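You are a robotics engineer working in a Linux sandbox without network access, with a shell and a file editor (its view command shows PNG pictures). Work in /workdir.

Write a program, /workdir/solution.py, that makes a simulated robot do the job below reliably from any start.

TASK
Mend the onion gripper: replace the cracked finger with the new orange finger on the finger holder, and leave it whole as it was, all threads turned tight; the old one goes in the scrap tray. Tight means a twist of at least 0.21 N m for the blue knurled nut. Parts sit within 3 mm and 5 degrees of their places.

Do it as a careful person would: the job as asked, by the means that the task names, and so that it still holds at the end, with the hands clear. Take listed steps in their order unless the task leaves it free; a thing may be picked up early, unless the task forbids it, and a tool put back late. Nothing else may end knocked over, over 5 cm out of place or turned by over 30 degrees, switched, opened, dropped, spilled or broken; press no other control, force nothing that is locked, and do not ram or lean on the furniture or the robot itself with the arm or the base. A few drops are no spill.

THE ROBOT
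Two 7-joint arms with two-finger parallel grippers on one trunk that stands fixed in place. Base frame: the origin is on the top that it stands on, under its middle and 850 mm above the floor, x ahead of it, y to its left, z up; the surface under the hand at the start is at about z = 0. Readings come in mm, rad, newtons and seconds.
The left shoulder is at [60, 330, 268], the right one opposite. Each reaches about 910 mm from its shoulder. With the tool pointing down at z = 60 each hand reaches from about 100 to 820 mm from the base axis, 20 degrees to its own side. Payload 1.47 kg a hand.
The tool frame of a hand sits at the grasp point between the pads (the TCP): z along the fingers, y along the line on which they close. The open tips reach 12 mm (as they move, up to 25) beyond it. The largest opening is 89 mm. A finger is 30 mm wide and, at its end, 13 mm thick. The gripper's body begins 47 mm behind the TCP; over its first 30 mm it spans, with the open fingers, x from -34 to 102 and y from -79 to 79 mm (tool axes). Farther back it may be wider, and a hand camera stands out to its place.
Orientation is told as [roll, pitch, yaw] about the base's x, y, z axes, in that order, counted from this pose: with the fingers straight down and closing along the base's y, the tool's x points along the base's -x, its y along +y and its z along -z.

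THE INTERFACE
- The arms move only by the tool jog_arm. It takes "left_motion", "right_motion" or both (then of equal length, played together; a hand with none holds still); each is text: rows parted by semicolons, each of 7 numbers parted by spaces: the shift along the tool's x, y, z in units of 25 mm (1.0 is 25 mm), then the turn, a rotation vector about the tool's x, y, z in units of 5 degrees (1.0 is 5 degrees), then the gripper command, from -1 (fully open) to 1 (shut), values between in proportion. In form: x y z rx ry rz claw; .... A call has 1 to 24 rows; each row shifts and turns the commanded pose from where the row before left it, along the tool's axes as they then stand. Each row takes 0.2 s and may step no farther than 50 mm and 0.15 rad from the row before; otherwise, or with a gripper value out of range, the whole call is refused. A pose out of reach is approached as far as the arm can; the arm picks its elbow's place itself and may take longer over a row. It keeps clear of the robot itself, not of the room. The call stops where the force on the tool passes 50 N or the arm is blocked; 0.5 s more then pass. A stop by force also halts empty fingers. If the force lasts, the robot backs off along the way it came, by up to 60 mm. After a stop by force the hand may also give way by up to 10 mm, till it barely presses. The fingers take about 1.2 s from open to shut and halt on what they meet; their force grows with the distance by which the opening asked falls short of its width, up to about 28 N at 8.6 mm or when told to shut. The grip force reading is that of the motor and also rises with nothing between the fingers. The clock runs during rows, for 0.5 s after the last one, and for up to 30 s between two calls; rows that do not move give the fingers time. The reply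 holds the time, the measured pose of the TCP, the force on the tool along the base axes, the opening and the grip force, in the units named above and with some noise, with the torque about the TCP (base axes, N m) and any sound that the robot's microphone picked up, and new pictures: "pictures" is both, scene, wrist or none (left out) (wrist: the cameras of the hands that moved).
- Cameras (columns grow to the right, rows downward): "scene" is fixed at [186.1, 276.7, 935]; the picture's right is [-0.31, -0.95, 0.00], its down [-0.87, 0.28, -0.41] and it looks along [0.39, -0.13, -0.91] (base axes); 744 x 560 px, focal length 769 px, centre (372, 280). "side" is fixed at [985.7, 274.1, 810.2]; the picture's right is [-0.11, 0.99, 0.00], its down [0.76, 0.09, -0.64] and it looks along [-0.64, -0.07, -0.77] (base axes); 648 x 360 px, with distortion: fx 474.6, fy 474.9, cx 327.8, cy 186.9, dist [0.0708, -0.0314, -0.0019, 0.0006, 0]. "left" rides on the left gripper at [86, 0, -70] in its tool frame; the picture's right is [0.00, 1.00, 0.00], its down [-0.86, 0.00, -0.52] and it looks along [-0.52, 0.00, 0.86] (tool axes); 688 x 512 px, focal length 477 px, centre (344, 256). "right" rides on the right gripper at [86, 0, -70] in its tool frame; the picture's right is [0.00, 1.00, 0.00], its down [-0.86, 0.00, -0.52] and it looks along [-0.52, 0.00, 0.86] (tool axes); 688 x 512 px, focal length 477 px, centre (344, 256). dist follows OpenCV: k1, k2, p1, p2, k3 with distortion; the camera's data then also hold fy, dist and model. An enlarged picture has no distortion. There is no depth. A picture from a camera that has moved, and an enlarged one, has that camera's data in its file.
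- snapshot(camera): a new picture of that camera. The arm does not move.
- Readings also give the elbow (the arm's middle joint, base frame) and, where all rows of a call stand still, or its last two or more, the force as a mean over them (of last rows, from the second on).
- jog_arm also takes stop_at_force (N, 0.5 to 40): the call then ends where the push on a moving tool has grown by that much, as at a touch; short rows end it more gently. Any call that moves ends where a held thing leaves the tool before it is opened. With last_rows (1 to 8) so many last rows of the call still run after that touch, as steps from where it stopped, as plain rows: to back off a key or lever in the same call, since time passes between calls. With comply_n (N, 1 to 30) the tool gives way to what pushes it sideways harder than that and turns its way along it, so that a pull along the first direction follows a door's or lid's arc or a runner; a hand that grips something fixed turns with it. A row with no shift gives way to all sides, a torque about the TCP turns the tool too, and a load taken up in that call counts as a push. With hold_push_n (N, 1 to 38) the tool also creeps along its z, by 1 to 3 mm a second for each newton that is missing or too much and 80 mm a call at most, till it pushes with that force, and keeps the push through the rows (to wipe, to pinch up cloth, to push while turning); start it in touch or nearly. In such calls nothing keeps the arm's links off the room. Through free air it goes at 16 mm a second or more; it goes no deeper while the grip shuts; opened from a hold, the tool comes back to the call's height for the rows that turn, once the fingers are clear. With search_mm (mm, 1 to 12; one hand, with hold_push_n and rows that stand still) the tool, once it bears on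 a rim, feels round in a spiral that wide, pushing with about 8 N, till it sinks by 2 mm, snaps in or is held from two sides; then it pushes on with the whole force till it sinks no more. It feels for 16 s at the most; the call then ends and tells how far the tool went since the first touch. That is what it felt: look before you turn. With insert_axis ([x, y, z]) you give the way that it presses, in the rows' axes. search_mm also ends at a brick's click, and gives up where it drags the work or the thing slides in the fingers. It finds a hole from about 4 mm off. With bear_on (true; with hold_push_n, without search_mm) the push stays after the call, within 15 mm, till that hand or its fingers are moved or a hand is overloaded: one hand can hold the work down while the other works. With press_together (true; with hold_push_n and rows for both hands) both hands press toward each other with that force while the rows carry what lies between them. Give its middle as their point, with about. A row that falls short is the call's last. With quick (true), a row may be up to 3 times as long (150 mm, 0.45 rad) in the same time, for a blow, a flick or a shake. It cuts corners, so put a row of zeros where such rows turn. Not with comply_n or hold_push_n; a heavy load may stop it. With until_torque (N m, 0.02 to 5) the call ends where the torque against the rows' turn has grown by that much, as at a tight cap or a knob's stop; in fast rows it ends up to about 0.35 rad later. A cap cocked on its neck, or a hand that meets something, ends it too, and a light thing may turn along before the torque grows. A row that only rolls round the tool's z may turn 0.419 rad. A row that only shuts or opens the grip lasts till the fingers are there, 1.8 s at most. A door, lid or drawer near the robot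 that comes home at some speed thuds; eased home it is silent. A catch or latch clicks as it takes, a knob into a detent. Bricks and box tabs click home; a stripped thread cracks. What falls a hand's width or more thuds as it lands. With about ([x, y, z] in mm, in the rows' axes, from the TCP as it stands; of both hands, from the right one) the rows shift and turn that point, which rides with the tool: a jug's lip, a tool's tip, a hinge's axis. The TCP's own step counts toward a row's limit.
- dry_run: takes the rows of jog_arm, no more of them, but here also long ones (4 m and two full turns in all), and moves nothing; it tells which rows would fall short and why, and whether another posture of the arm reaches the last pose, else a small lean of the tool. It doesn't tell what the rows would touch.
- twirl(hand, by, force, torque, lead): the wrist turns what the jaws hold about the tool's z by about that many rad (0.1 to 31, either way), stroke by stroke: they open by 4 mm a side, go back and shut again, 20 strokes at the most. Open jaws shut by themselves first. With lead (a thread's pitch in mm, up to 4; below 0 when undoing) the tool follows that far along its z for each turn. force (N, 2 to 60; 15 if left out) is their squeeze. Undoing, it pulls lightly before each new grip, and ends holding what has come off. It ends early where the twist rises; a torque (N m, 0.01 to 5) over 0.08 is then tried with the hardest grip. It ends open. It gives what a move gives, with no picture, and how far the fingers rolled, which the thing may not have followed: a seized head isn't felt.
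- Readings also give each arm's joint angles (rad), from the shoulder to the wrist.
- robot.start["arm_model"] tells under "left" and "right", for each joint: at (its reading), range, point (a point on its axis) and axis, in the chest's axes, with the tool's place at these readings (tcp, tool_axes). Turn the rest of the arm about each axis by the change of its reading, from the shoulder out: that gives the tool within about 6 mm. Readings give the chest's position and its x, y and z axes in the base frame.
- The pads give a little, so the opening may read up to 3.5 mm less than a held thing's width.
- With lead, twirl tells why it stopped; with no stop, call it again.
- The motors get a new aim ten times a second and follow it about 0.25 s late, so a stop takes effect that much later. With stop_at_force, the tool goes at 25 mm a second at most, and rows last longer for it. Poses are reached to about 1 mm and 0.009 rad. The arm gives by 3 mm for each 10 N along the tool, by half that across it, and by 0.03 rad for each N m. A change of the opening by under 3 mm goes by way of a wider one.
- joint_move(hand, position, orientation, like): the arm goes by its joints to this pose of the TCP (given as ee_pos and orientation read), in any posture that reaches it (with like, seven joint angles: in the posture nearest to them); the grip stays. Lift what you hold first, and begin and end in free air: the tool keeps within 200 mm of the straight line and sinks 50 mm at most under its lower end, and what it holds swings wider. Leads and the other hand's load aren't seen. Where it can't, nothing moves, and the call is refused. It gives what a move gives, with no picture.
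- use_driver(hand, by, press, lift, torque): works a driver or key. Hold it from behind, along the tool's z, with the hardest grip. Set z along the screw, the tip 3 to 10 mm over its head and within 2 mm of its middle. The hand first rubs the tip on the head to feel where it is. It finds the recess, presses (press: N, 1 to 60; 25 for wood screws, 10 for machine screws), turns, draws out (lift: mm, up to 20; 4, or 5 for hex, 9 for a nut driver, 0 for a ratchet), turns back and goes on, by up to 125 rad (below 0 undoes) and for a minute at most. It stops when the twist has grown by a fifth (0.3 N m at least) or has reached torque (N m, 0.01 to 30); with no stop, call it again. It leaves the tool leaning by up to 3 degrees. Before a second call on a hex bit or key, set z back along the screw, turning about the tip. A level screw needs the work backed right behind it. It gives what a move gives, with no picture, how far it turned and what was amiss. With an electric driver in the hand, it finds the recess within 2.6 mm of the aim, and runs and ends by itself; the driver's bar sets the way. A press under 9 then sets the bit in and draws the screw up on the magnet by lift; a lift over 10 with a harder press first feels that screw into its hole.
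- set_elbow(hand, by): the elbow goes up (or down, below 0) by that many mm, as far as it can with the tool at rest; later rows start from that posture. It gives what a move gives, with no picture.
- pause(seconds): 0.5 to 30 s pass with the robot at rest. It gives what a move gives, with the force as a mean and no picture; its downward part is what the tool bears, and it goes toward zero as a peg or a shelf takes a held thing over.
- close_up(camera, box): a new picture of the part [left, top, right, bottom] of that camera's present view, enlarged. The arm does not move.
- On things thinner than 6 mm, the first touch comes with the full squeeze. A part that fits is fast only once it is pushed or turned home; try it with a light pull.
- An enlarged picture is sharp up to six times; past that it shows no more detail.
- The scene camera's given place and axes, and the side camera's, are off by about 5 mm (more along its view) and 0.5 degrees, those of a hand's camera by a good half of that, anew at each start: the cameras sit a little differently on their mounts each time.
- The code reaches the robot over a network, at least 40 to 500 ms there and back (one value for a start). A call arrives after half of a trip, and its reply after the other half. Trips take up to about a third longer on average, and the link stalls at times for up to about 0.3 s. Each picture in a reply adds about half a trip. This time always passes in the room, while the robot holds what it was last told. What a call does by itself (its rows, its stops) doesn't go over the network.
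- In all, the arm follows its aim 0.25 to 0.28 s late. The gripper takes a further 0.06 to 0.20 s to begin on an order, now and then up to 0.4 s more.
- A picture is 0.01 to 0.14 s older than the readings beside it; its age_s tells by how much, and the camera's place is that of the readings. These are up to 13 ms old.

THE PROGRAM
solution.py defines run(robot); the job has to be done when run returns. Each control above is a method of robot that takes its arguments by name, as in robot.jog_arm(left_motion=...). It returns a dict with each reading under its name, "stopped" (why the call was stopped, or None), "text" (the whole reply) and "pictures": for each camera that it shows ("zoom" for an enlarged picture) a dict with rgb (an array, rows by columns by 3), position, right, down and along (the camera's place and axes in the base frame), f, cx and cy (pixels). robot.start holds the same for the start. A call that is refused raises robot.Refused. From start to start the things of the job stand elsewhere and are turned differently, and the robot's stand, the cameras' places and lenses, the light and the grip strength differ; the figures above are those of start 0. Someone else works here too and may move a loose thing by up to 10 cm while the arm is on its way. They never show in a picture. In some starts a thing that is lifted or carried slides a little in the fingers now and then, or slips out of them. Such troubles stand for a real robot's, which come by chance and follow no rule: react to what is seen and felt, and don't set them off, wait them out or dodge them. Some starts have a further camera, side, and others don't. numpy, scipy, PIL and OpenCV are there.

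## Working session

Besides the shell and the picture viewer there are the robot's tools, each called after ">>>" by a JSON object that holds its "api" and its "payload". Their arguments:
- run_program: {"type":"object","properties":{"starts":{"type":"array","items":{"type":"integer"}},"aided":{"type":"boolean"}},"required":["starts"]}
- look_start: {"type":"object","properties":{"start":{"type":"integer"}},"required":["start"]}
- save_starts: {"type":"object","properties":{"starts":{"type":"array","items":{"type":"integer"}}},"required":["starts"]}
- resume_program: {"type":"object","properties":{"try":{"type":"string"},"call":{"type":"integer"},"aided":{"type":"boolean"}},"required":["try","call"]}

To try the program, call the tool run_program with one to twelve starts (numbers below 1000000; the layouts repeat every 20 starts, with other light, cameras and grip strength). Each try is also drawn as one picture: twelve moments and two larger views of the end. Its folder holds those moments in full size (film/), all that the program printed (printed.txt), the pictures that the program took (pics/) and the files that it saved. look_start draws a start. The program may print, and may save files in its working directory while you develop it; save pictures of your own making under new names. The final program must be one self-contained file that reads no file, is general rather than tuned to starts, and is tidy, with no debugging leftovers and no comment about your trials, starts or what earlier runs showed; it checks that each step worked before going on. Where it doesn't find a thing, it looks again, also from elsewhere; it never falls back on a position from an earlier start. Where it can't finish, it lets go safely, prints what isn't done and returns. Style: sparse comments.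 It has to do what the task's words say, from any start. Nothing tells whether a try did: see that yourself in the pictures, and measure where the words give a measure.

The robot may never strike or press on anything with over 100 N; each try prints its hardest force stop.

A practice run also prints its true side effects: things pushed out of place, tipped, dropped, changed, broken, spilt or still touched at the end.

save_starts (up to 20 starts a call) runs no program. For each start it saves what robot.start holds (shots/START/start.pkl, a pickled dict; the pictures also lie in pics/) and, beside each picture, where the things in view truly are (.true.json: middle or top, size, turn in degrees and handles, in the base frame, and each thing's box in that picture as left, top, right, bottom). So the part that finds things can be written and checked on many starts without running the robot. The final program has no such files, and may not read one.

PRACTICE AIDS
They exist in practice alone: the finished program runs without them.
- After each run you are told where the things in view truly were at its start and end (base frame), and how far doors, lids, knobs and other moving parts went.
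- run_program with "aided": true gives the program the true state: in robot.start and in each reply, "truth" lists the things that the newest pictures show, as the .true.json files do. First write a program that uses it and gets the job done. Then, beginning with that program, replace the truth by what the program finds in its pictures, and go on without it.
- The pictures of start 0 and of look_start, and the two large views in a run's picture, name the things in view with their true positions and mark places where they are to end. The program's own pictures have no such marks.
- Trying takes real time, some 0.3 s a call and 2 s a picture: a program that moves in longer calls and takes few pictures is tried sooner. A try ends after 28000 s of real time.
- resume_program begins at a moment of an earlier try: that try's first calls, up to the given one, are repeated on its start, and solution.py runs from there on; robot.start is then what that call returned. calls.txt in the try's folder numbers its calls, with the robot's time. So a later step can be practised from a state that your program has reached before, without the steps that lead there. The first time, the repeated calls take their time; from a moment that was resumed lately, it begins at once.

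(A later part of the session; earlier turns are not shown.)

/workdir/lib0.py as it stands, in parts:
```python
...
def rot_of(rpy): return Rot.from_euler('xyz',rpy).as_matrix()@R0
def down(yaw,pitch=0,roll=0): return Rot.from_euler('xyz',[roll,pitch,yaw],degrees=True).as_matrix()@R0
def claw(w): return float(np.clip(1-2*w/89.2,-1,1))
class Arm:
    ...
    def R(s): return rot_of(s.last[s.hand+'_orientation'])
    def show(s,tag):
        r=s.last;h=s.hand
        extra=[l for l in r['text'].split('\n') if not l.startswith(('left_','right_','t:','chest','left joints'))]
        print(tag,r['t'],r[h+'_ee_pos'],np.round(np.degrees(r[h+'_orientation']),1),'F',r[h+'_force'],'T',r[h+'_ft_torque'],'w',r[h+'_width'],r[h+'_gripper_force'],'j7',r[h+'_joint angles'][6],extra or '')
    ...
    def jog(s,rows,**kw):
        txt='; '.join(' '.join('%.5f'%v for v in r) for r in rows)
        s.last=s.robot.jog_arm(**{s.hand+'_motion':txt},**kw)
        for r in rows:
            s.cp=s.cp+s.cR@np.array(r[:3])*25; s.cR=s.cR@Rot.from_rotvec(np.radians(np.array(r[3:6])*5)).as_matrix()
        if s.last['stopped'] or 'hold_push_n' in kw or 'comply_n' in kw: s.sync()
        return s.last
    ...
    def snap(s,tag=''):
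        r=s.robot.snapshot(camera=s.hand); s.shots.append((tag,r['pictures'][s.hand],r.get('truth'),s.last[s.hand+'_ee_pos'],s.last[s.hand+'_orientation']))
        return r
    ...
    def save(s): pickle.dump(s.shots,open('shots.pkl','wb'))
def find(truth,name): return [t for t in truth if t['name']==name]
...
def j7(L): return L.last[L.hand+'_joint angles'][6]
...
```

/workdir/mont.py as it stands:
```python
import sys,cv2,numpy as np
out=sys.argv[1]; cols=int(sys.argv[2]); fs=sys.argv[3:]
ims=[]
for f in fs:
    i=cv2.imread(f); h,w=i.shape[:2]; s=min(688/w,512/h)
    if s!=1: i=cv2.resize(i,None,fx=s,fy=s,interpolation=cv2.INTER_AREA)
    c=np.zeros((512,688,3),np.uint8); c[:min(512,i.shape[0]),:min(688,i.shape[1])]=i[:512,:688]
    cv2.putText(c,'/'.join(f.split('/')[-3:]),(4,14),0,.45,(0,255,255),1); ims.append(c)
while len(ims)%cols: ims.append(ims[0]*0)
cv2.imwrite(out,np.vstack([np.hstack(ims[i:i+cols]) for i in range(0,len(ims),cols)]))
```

View /workdir/tmp/a.png

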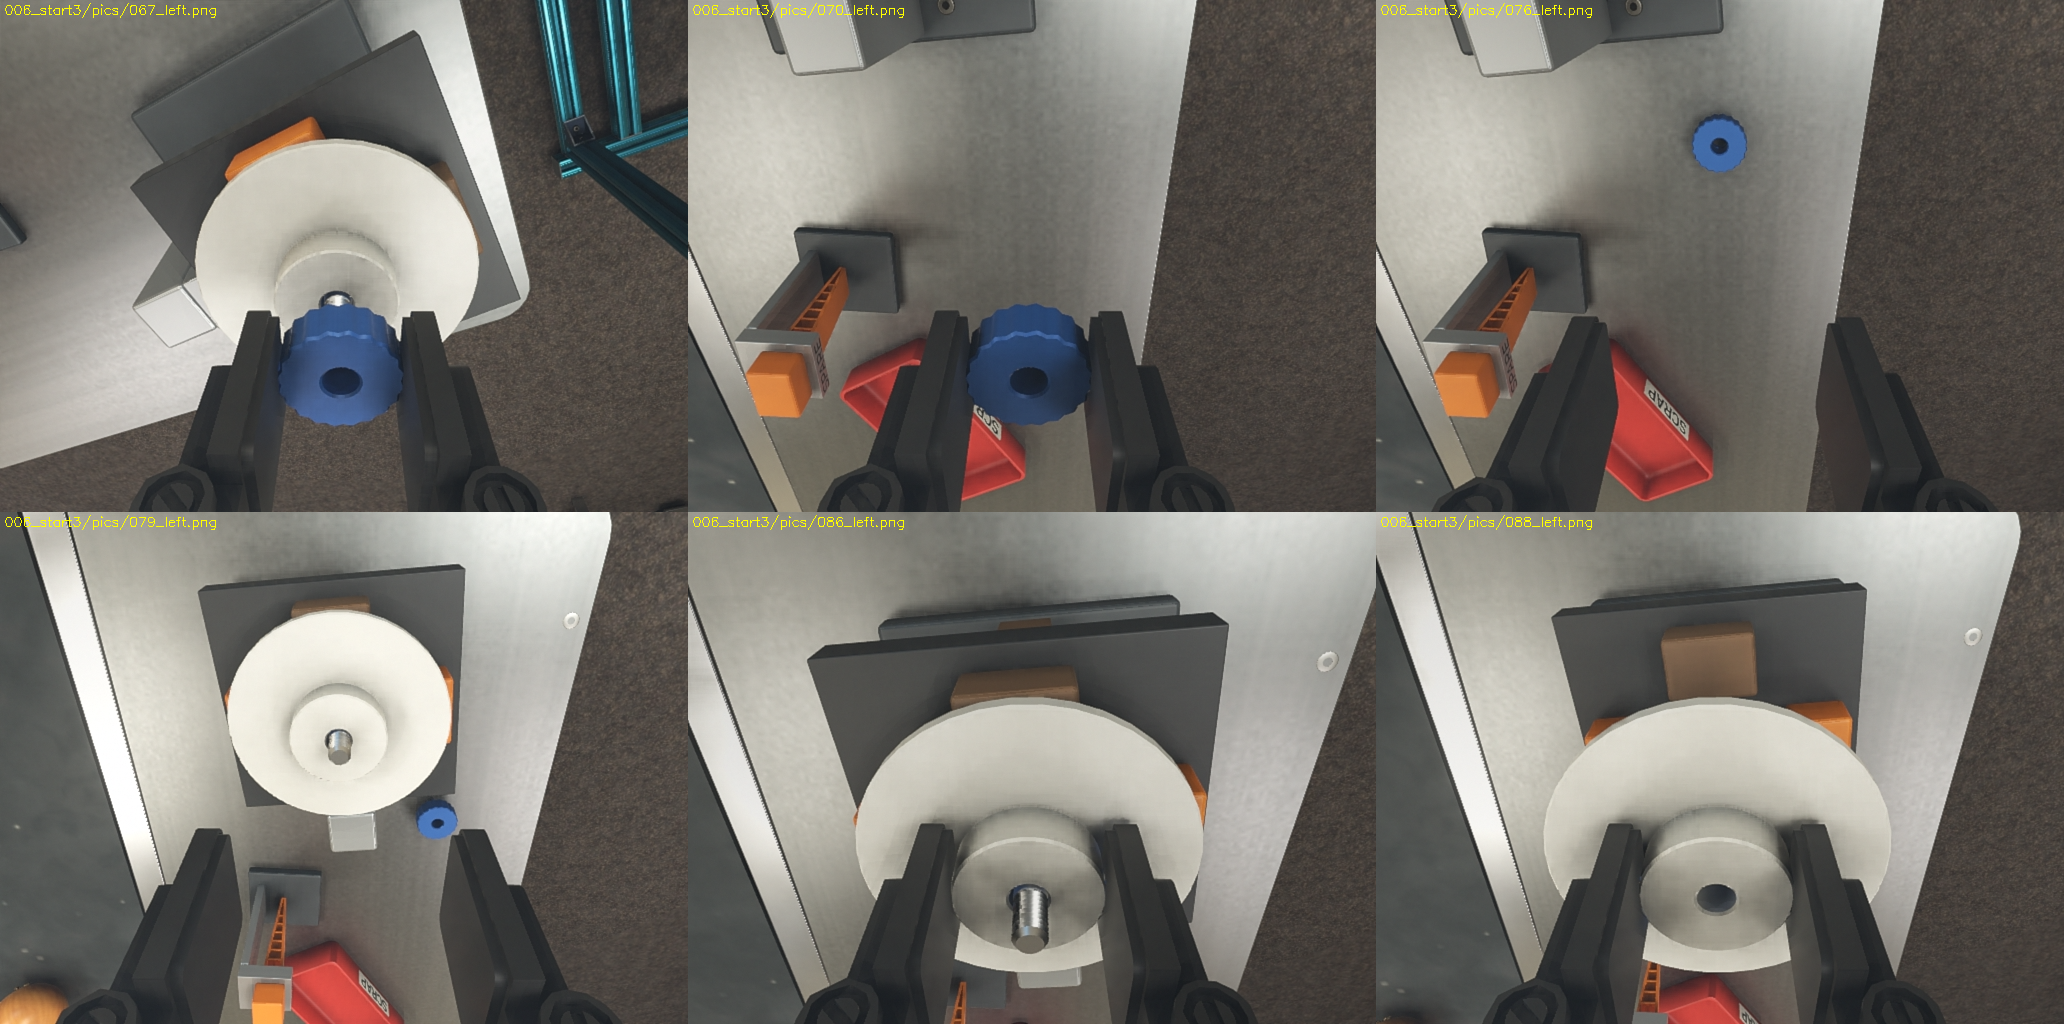

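View /workdir/tmp/b.png

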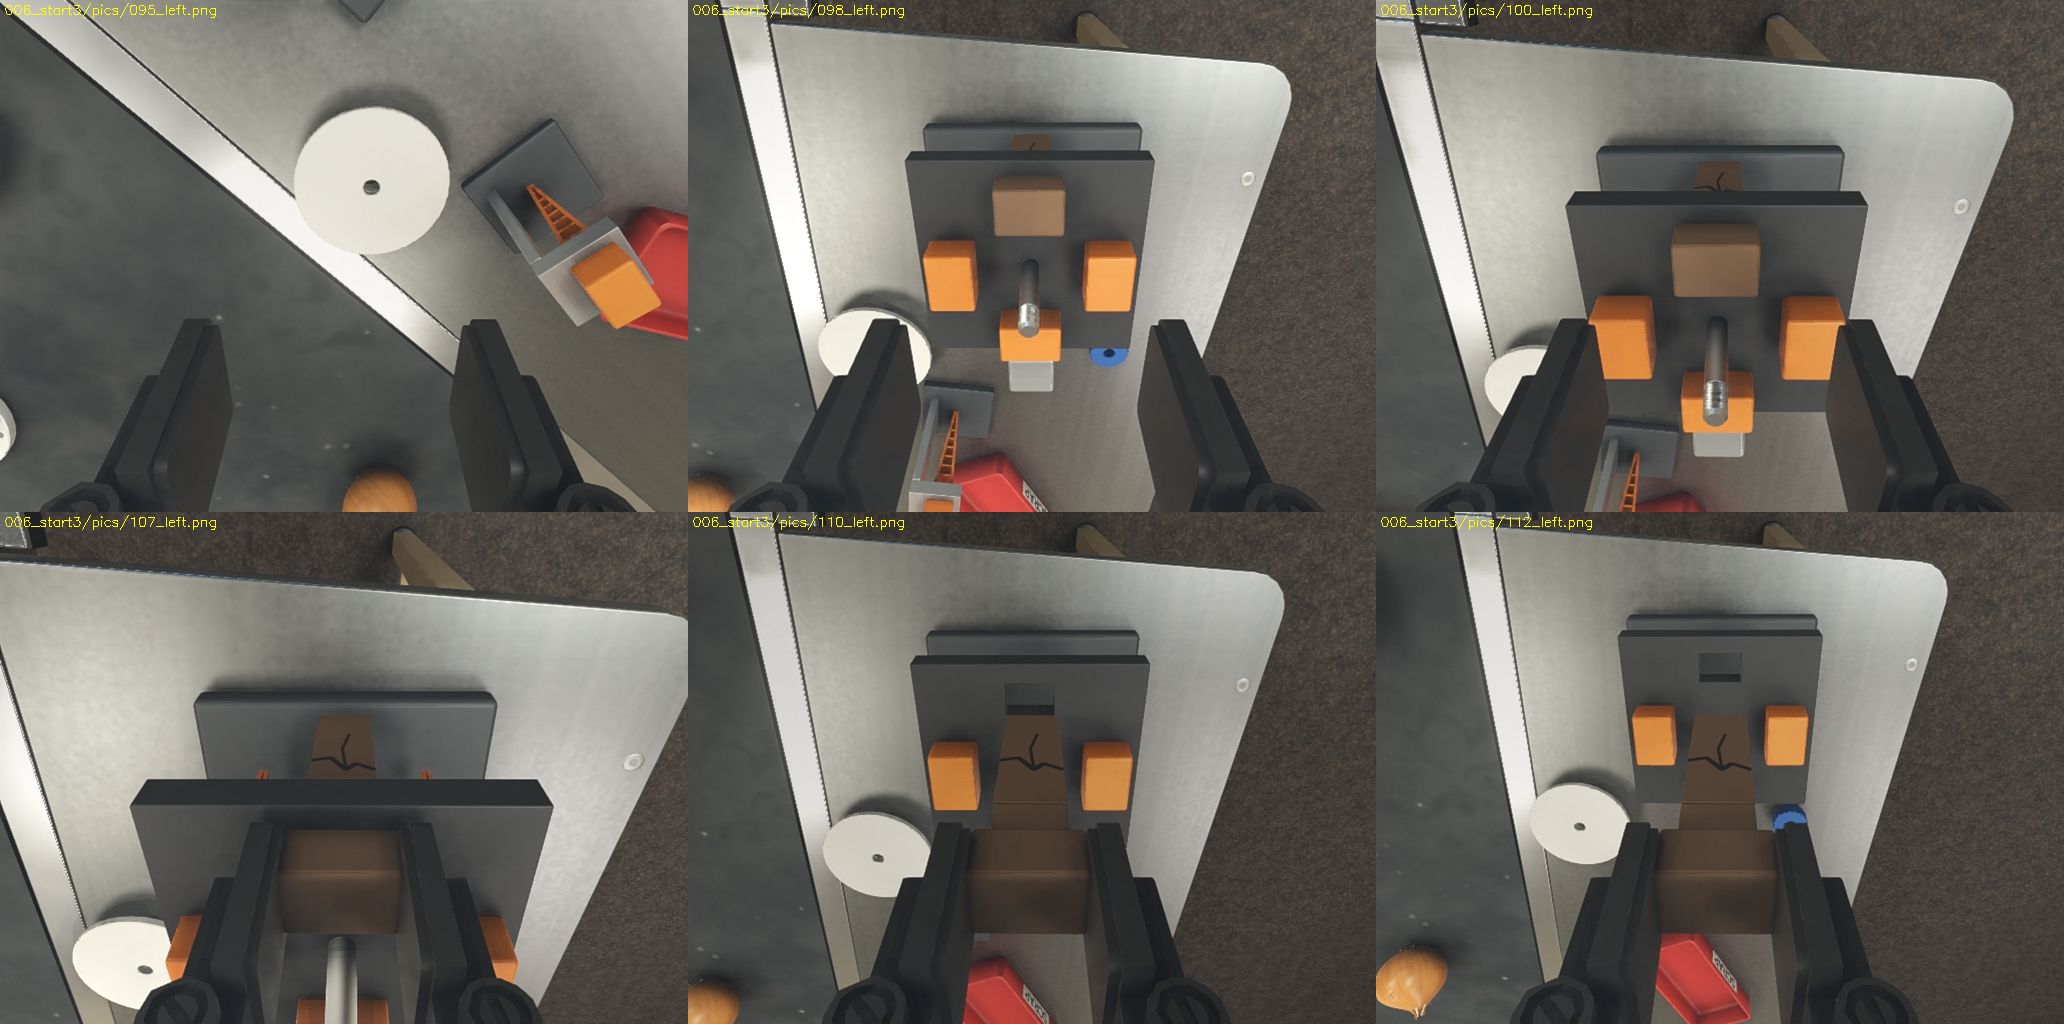

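```bash
cd /workdir; python3 -c "
import pickle,numpy as np
from lib0 import *
for s in range(20):
    d=pickle.load(open(f'shots/{s}/start.pkl','rb'))
    p=d['pictures']['left']; R=rot_of(d['left_orientation'])
    print(s,np.round(R.T@(p['position']-d['left_ee_pos']),0),np.round(R.T@p['along'],2),p['f'],p['rgb'].shape[:2],p['cx'],'dist' in p,'dist' in d['pictures']['right'],'dist' in d['pictures']['scene'],d['left_orientation'][2],d['left_joint angles'],d['right_joint angles'][6],d['arm_model']['left']['point'][0])
"; python3 mont.py tmp/a.png 3 shots/{2,5,10,13,14,19}/pics/000_left.png
```

```text
0 [ 86.   0. -70.] [-0.52  0.    0.86] 476.6 (512, 688) 344.0 False False False 0.0 [-0.752, -0.684, 0.23, 2.155, 0.145, 1.656, 2.58] -2.426 [60.0, 330.0, 0.0]
1 [ 86.  -0. -69.] [-0.52 -0.    0.86] 476.6 (512, 688) 344.0 False False False 0.0 [-0.707, -0.522, 0.12, 2.063, 0.059, 1.599, 2.541] -2.396 [60.0, 330.0, 0.0]
2 [ 86.   0. -69.] [-0.52  0.    0.86] 476.6 (512, 688) 344.0 False False False 0.0 [-0.983, -0.449, 0.276, 2.049, 0.119, 1.527, 2.403] -2.192 [60.0, 330.0, 0.0]
3 [ 86.  -1. -70.] [-0.52  0.    0.86] 476.6 (512, 688) 344.0 False False False 0.0 [-1.059, -0.456, 0.588, 1.915, 0.248, 1.613, 2.632] -2.313 [60.0, 330.0, 0.0]
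4 [ 86.  -0. -70.] [-0.52  0.    0.86] 476.6 (512, 688) 344.0 False False False 0.0 [-0.857, -0.648, 0.206, 2.126, 0.124, 1.653, 2.461] -2.281 [60.0, 330.0, 0.0]
5 [ 86.   1. -70.] [-0.52 -0.    0.86] 476.6 (512, 688) 344.0 False False False 0.0 [-1.223, -0.375, 0.616, 1.847, 0.213, 1.606, 2.508] -2.318 [60.0, 330.0, 0.0]
6 [ 86.   1. -70.] [-0.52  0.    0.86] 476.6 (512, 688) 344.0 False False False 0.0 [-0.944, -0.433, 0.367, 2.135, 0.154, 1.417, 2.508] -2.283 [60.0, 330.0, 0.0]
7 [ 88.  -0. -69.] [-0.52  0.    0.86] 476.6 (512, 688) 344.0 False False False 0.0 [-0.935, -0.517, 0.26, 2.126, 0.127, 1.517, 2.428] -2.199 [60.0, 330.0, 0.0]
8 [ 87.   0. -70.] [-0.52 -0.    0.86] 476.6 (512, 688) 344.0 False False False 0.0 [-0.888, -0.738, 0.443, 2.098, 0.297, 1.723, 2.637] -2.152 [60.0, 330.0, 0.0]
9 [ 87.   0. -70.] [-0.52  0.    0.86] 476.6 (512, 688) 344.0 False False False 0.0 [-0.949, -0.773, 0.375, 2.19, 0.26, 1.684, 2.498] -2.33 [60.0, 330.0, 0.0]
10 [ 86.  -0. -70.] [-0.52  0.    0.86] 476.6 (512, 688) 344.0 False False False 0.0 [-1.077, -0.374, 0.436, 2.065, 0.157, 1.421, 2.45] -2.194 [60.0, 330.0, 0.0]
11 [ 86.   0. -70.] [-0.52  0.    0.86] 476.6 (512, 688) 344.0 False False False 0.0 [-0.771, -0.375, 0.19, 2.056, 0.07, 1.456, 2.539] -2.244 [60.0, 330.0, 0.0]
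12 [ 87.  -0. -70.] [-0.52 -0.    0.86] 476.6 (512, 688) 344.0 False False False 0.0 [-0.962, -0.67, 0.422, 2.051, 0.26, 1.712, 2.555] -2.313 [60.0, 330.0, 0.0]
13 [ 86.   0. -69.] [-0.52  0.    0.86] 476.6 (512, 688) 344.0 False False False 0.0 [1.075, -0.782, -0.791, 2.199, -0.524, 1.555, -2.679] -2.505 [60.0, 330.0, 0.0]
14 [ 86.  -0. -69.] [-0.52  0.    0.86] 476.6 (512, 688) 344.0 False False False 0.0 [-1.517, -0.267, -0.028, 2.051, -0.007, 1.358, 1.599] -2.159 [60.0, 330.0, 0.0]
15 [ 86.  -0. -69.] [-0.52  0.    0.86] 476.6 (512, 688) 344.0 False False False 0.0 [-0.93, -0.564, 0.281, 2.068, 0.148, 1.618, 2.457] -2.286 [60.0, 330.0, 0.0]
16 [ 86.   0. -70.] [-0.52  0.    0.86] 476.6 (512, 688) 344.0 False False False 0.0 [-1.007, -0.291, 0.466, 2.049, 0.133, 1.356, 2.555] -2.346 [60.0, 330.0, 0.0]
17 [ 86.  -0. -70.] [-0.52  0.    0.86] 476.6 (512, 688) 344.0 False False False 0.0 [1.372, -0.838, -0.801, 1.878, -0.592, 1.864, -2.566] -2.335 [60.0, 330.0, 0.0]
18 [ 86.  -0. -70.] [-0.52 -0.    0.86] 476.6 (512, 688) 344.0 False False False 0.0 [-1.328, -0.367, 0.82, 2.004, 0.269, 1.4, 2.553] -2.236 [60.0, 330.0, 0.0]
19 [ 86.  -0. -70.] [-0.52 -0.    0.86] 476.6 (512, 688) 344.0 False False False 0.0 [-1.082, -0.391, 0.48, 1.864, 0.178, 1.628, 2.519] -2.238 [60.0, 330.0, 0.0]
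```

View /workdir/tmp/a.png

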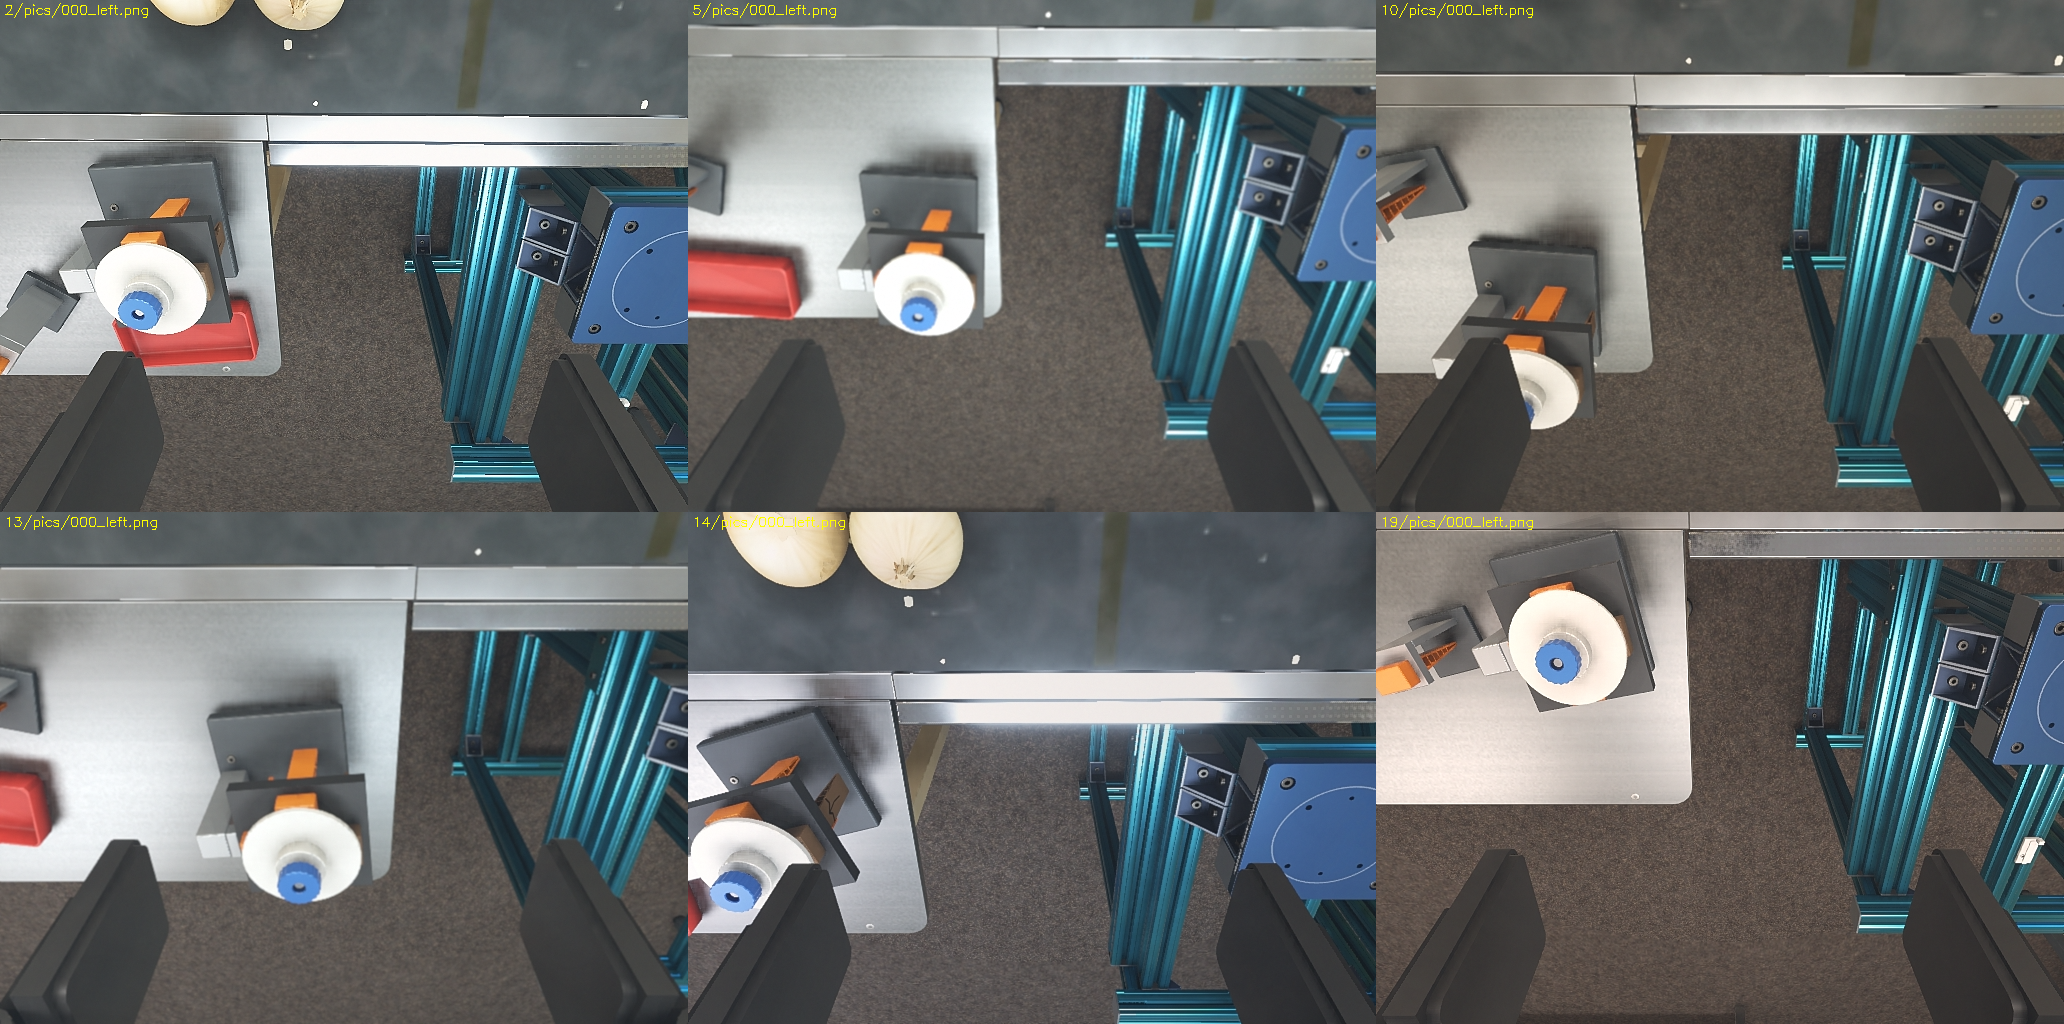

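```bash
cd /workdir; cat >> lib0.py <<'E'
def azim(p,hand='left'): return np.degrees(np.arctan2(p[1]-(330 if hand=='left' else -330),p[0]-60))
def goto(L,p,yaw,tilt=0,step=45,**kw):
    s=1 if L.hand=='left' else -1
    y0=np.degrees(np.arctan2(-L.cR[1,0],-L.cR[0,0])); y0=np.degrees(np.arctan2(L.cR[1,1],L.cR[0,1]))-90
    y0+=360*round((s*np.degrees(j7(L))-180+azim(L.cp,L.hand)-y0)/360)
    t0=np.degrees(np.arcsin(L.cR[2,0]))
    p=np.array(p,float)
    n=max(1,int(np.ceil(max(np.linalg.norm(p-L.cp)/step,np.hypot(yaw-y0,tilt-t0)/8))))
    rows=[];pa,Ra=L.cp,L.cR
    for i in range(1,n+1):
        f=i/n; pb=L.cp+(p-L.cp)*f; Rb=down(y0+(yaw-y0)*f,-(t0+(tilt-t0)*f))
        rows.append([*(Ra.T@(pb-pa)/25),*(np.degrees(Rot.from_matrix(Ra.T@Rb).as_rotvec())/5),L.claw]); pa,Ra=pb,Rb
    while rows:
        r=L.jog(rows[:24]); rows=rows[24:]
        if r['stopped']: break
    L.show('goto %s %s'%(np.round(p),round(yaw)))
E
cat lib0.py > solution.py; cat >> solution.py <<'E'
def run(robot):
    L=Arm(robot,'left'); Rr=Arm(robot,'right')
    goto(Rr,[380,-330,380],-40)
    T=robot.start['truth']
    nut=np.array(find(T,'blue knurled nut')[0]['centre'])*[1,1,0]
    az=azim(nut)
    goto(L,nut+[0,30,340],az-90); L.snap('survey1')
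    print({k:v for k,v in L.last.items() if 'allow' in k})
    goto(L,nut+[0,0,215],az-90); L.snap('nut')
    goto(L,nut+[30,0,260],az-180); L.snap('nut')
    goto(L,nut+[0,0,200],az-270); L.snap('nut')
    L.claw=claw(50)
    goto(L,nut+[0,0,171],az-330); L.snap('nut')
    print({k:v for k,v in L.last.items() if 'allow' in k})
    print(robot.dry_run(left_motion='0 0 0 0 0 -30 0; 0 0 0 0 0 -30 0; 0 0 0 0 0 -2 0; 0 0 0 0 0 -2 0;0 0 0 0 0 -2 0;0 0 0 0 0 -2 0')['text'])
    goto(L,nut+[0,0,230],az-330)
    L.claw=-1
    p=nut+[0,-220,340]
    goto(L,p,azim(p)-90); T=L.snap('survey2')['truth']
    h=[t for t in find(T,'orange finger') if t['centre'][2]<70][0]
    p=np.array(h['centre'])*[1,1,0]+[0,0,220]
    y=h['yaw']-90-180
    L.claw=claw(50)
    goto(L,p,y); L.snap('spare')
    goto(L,p-[0,0,55],y); L.snap('spare')
    L.save()
E
```

```text
(no output)
```

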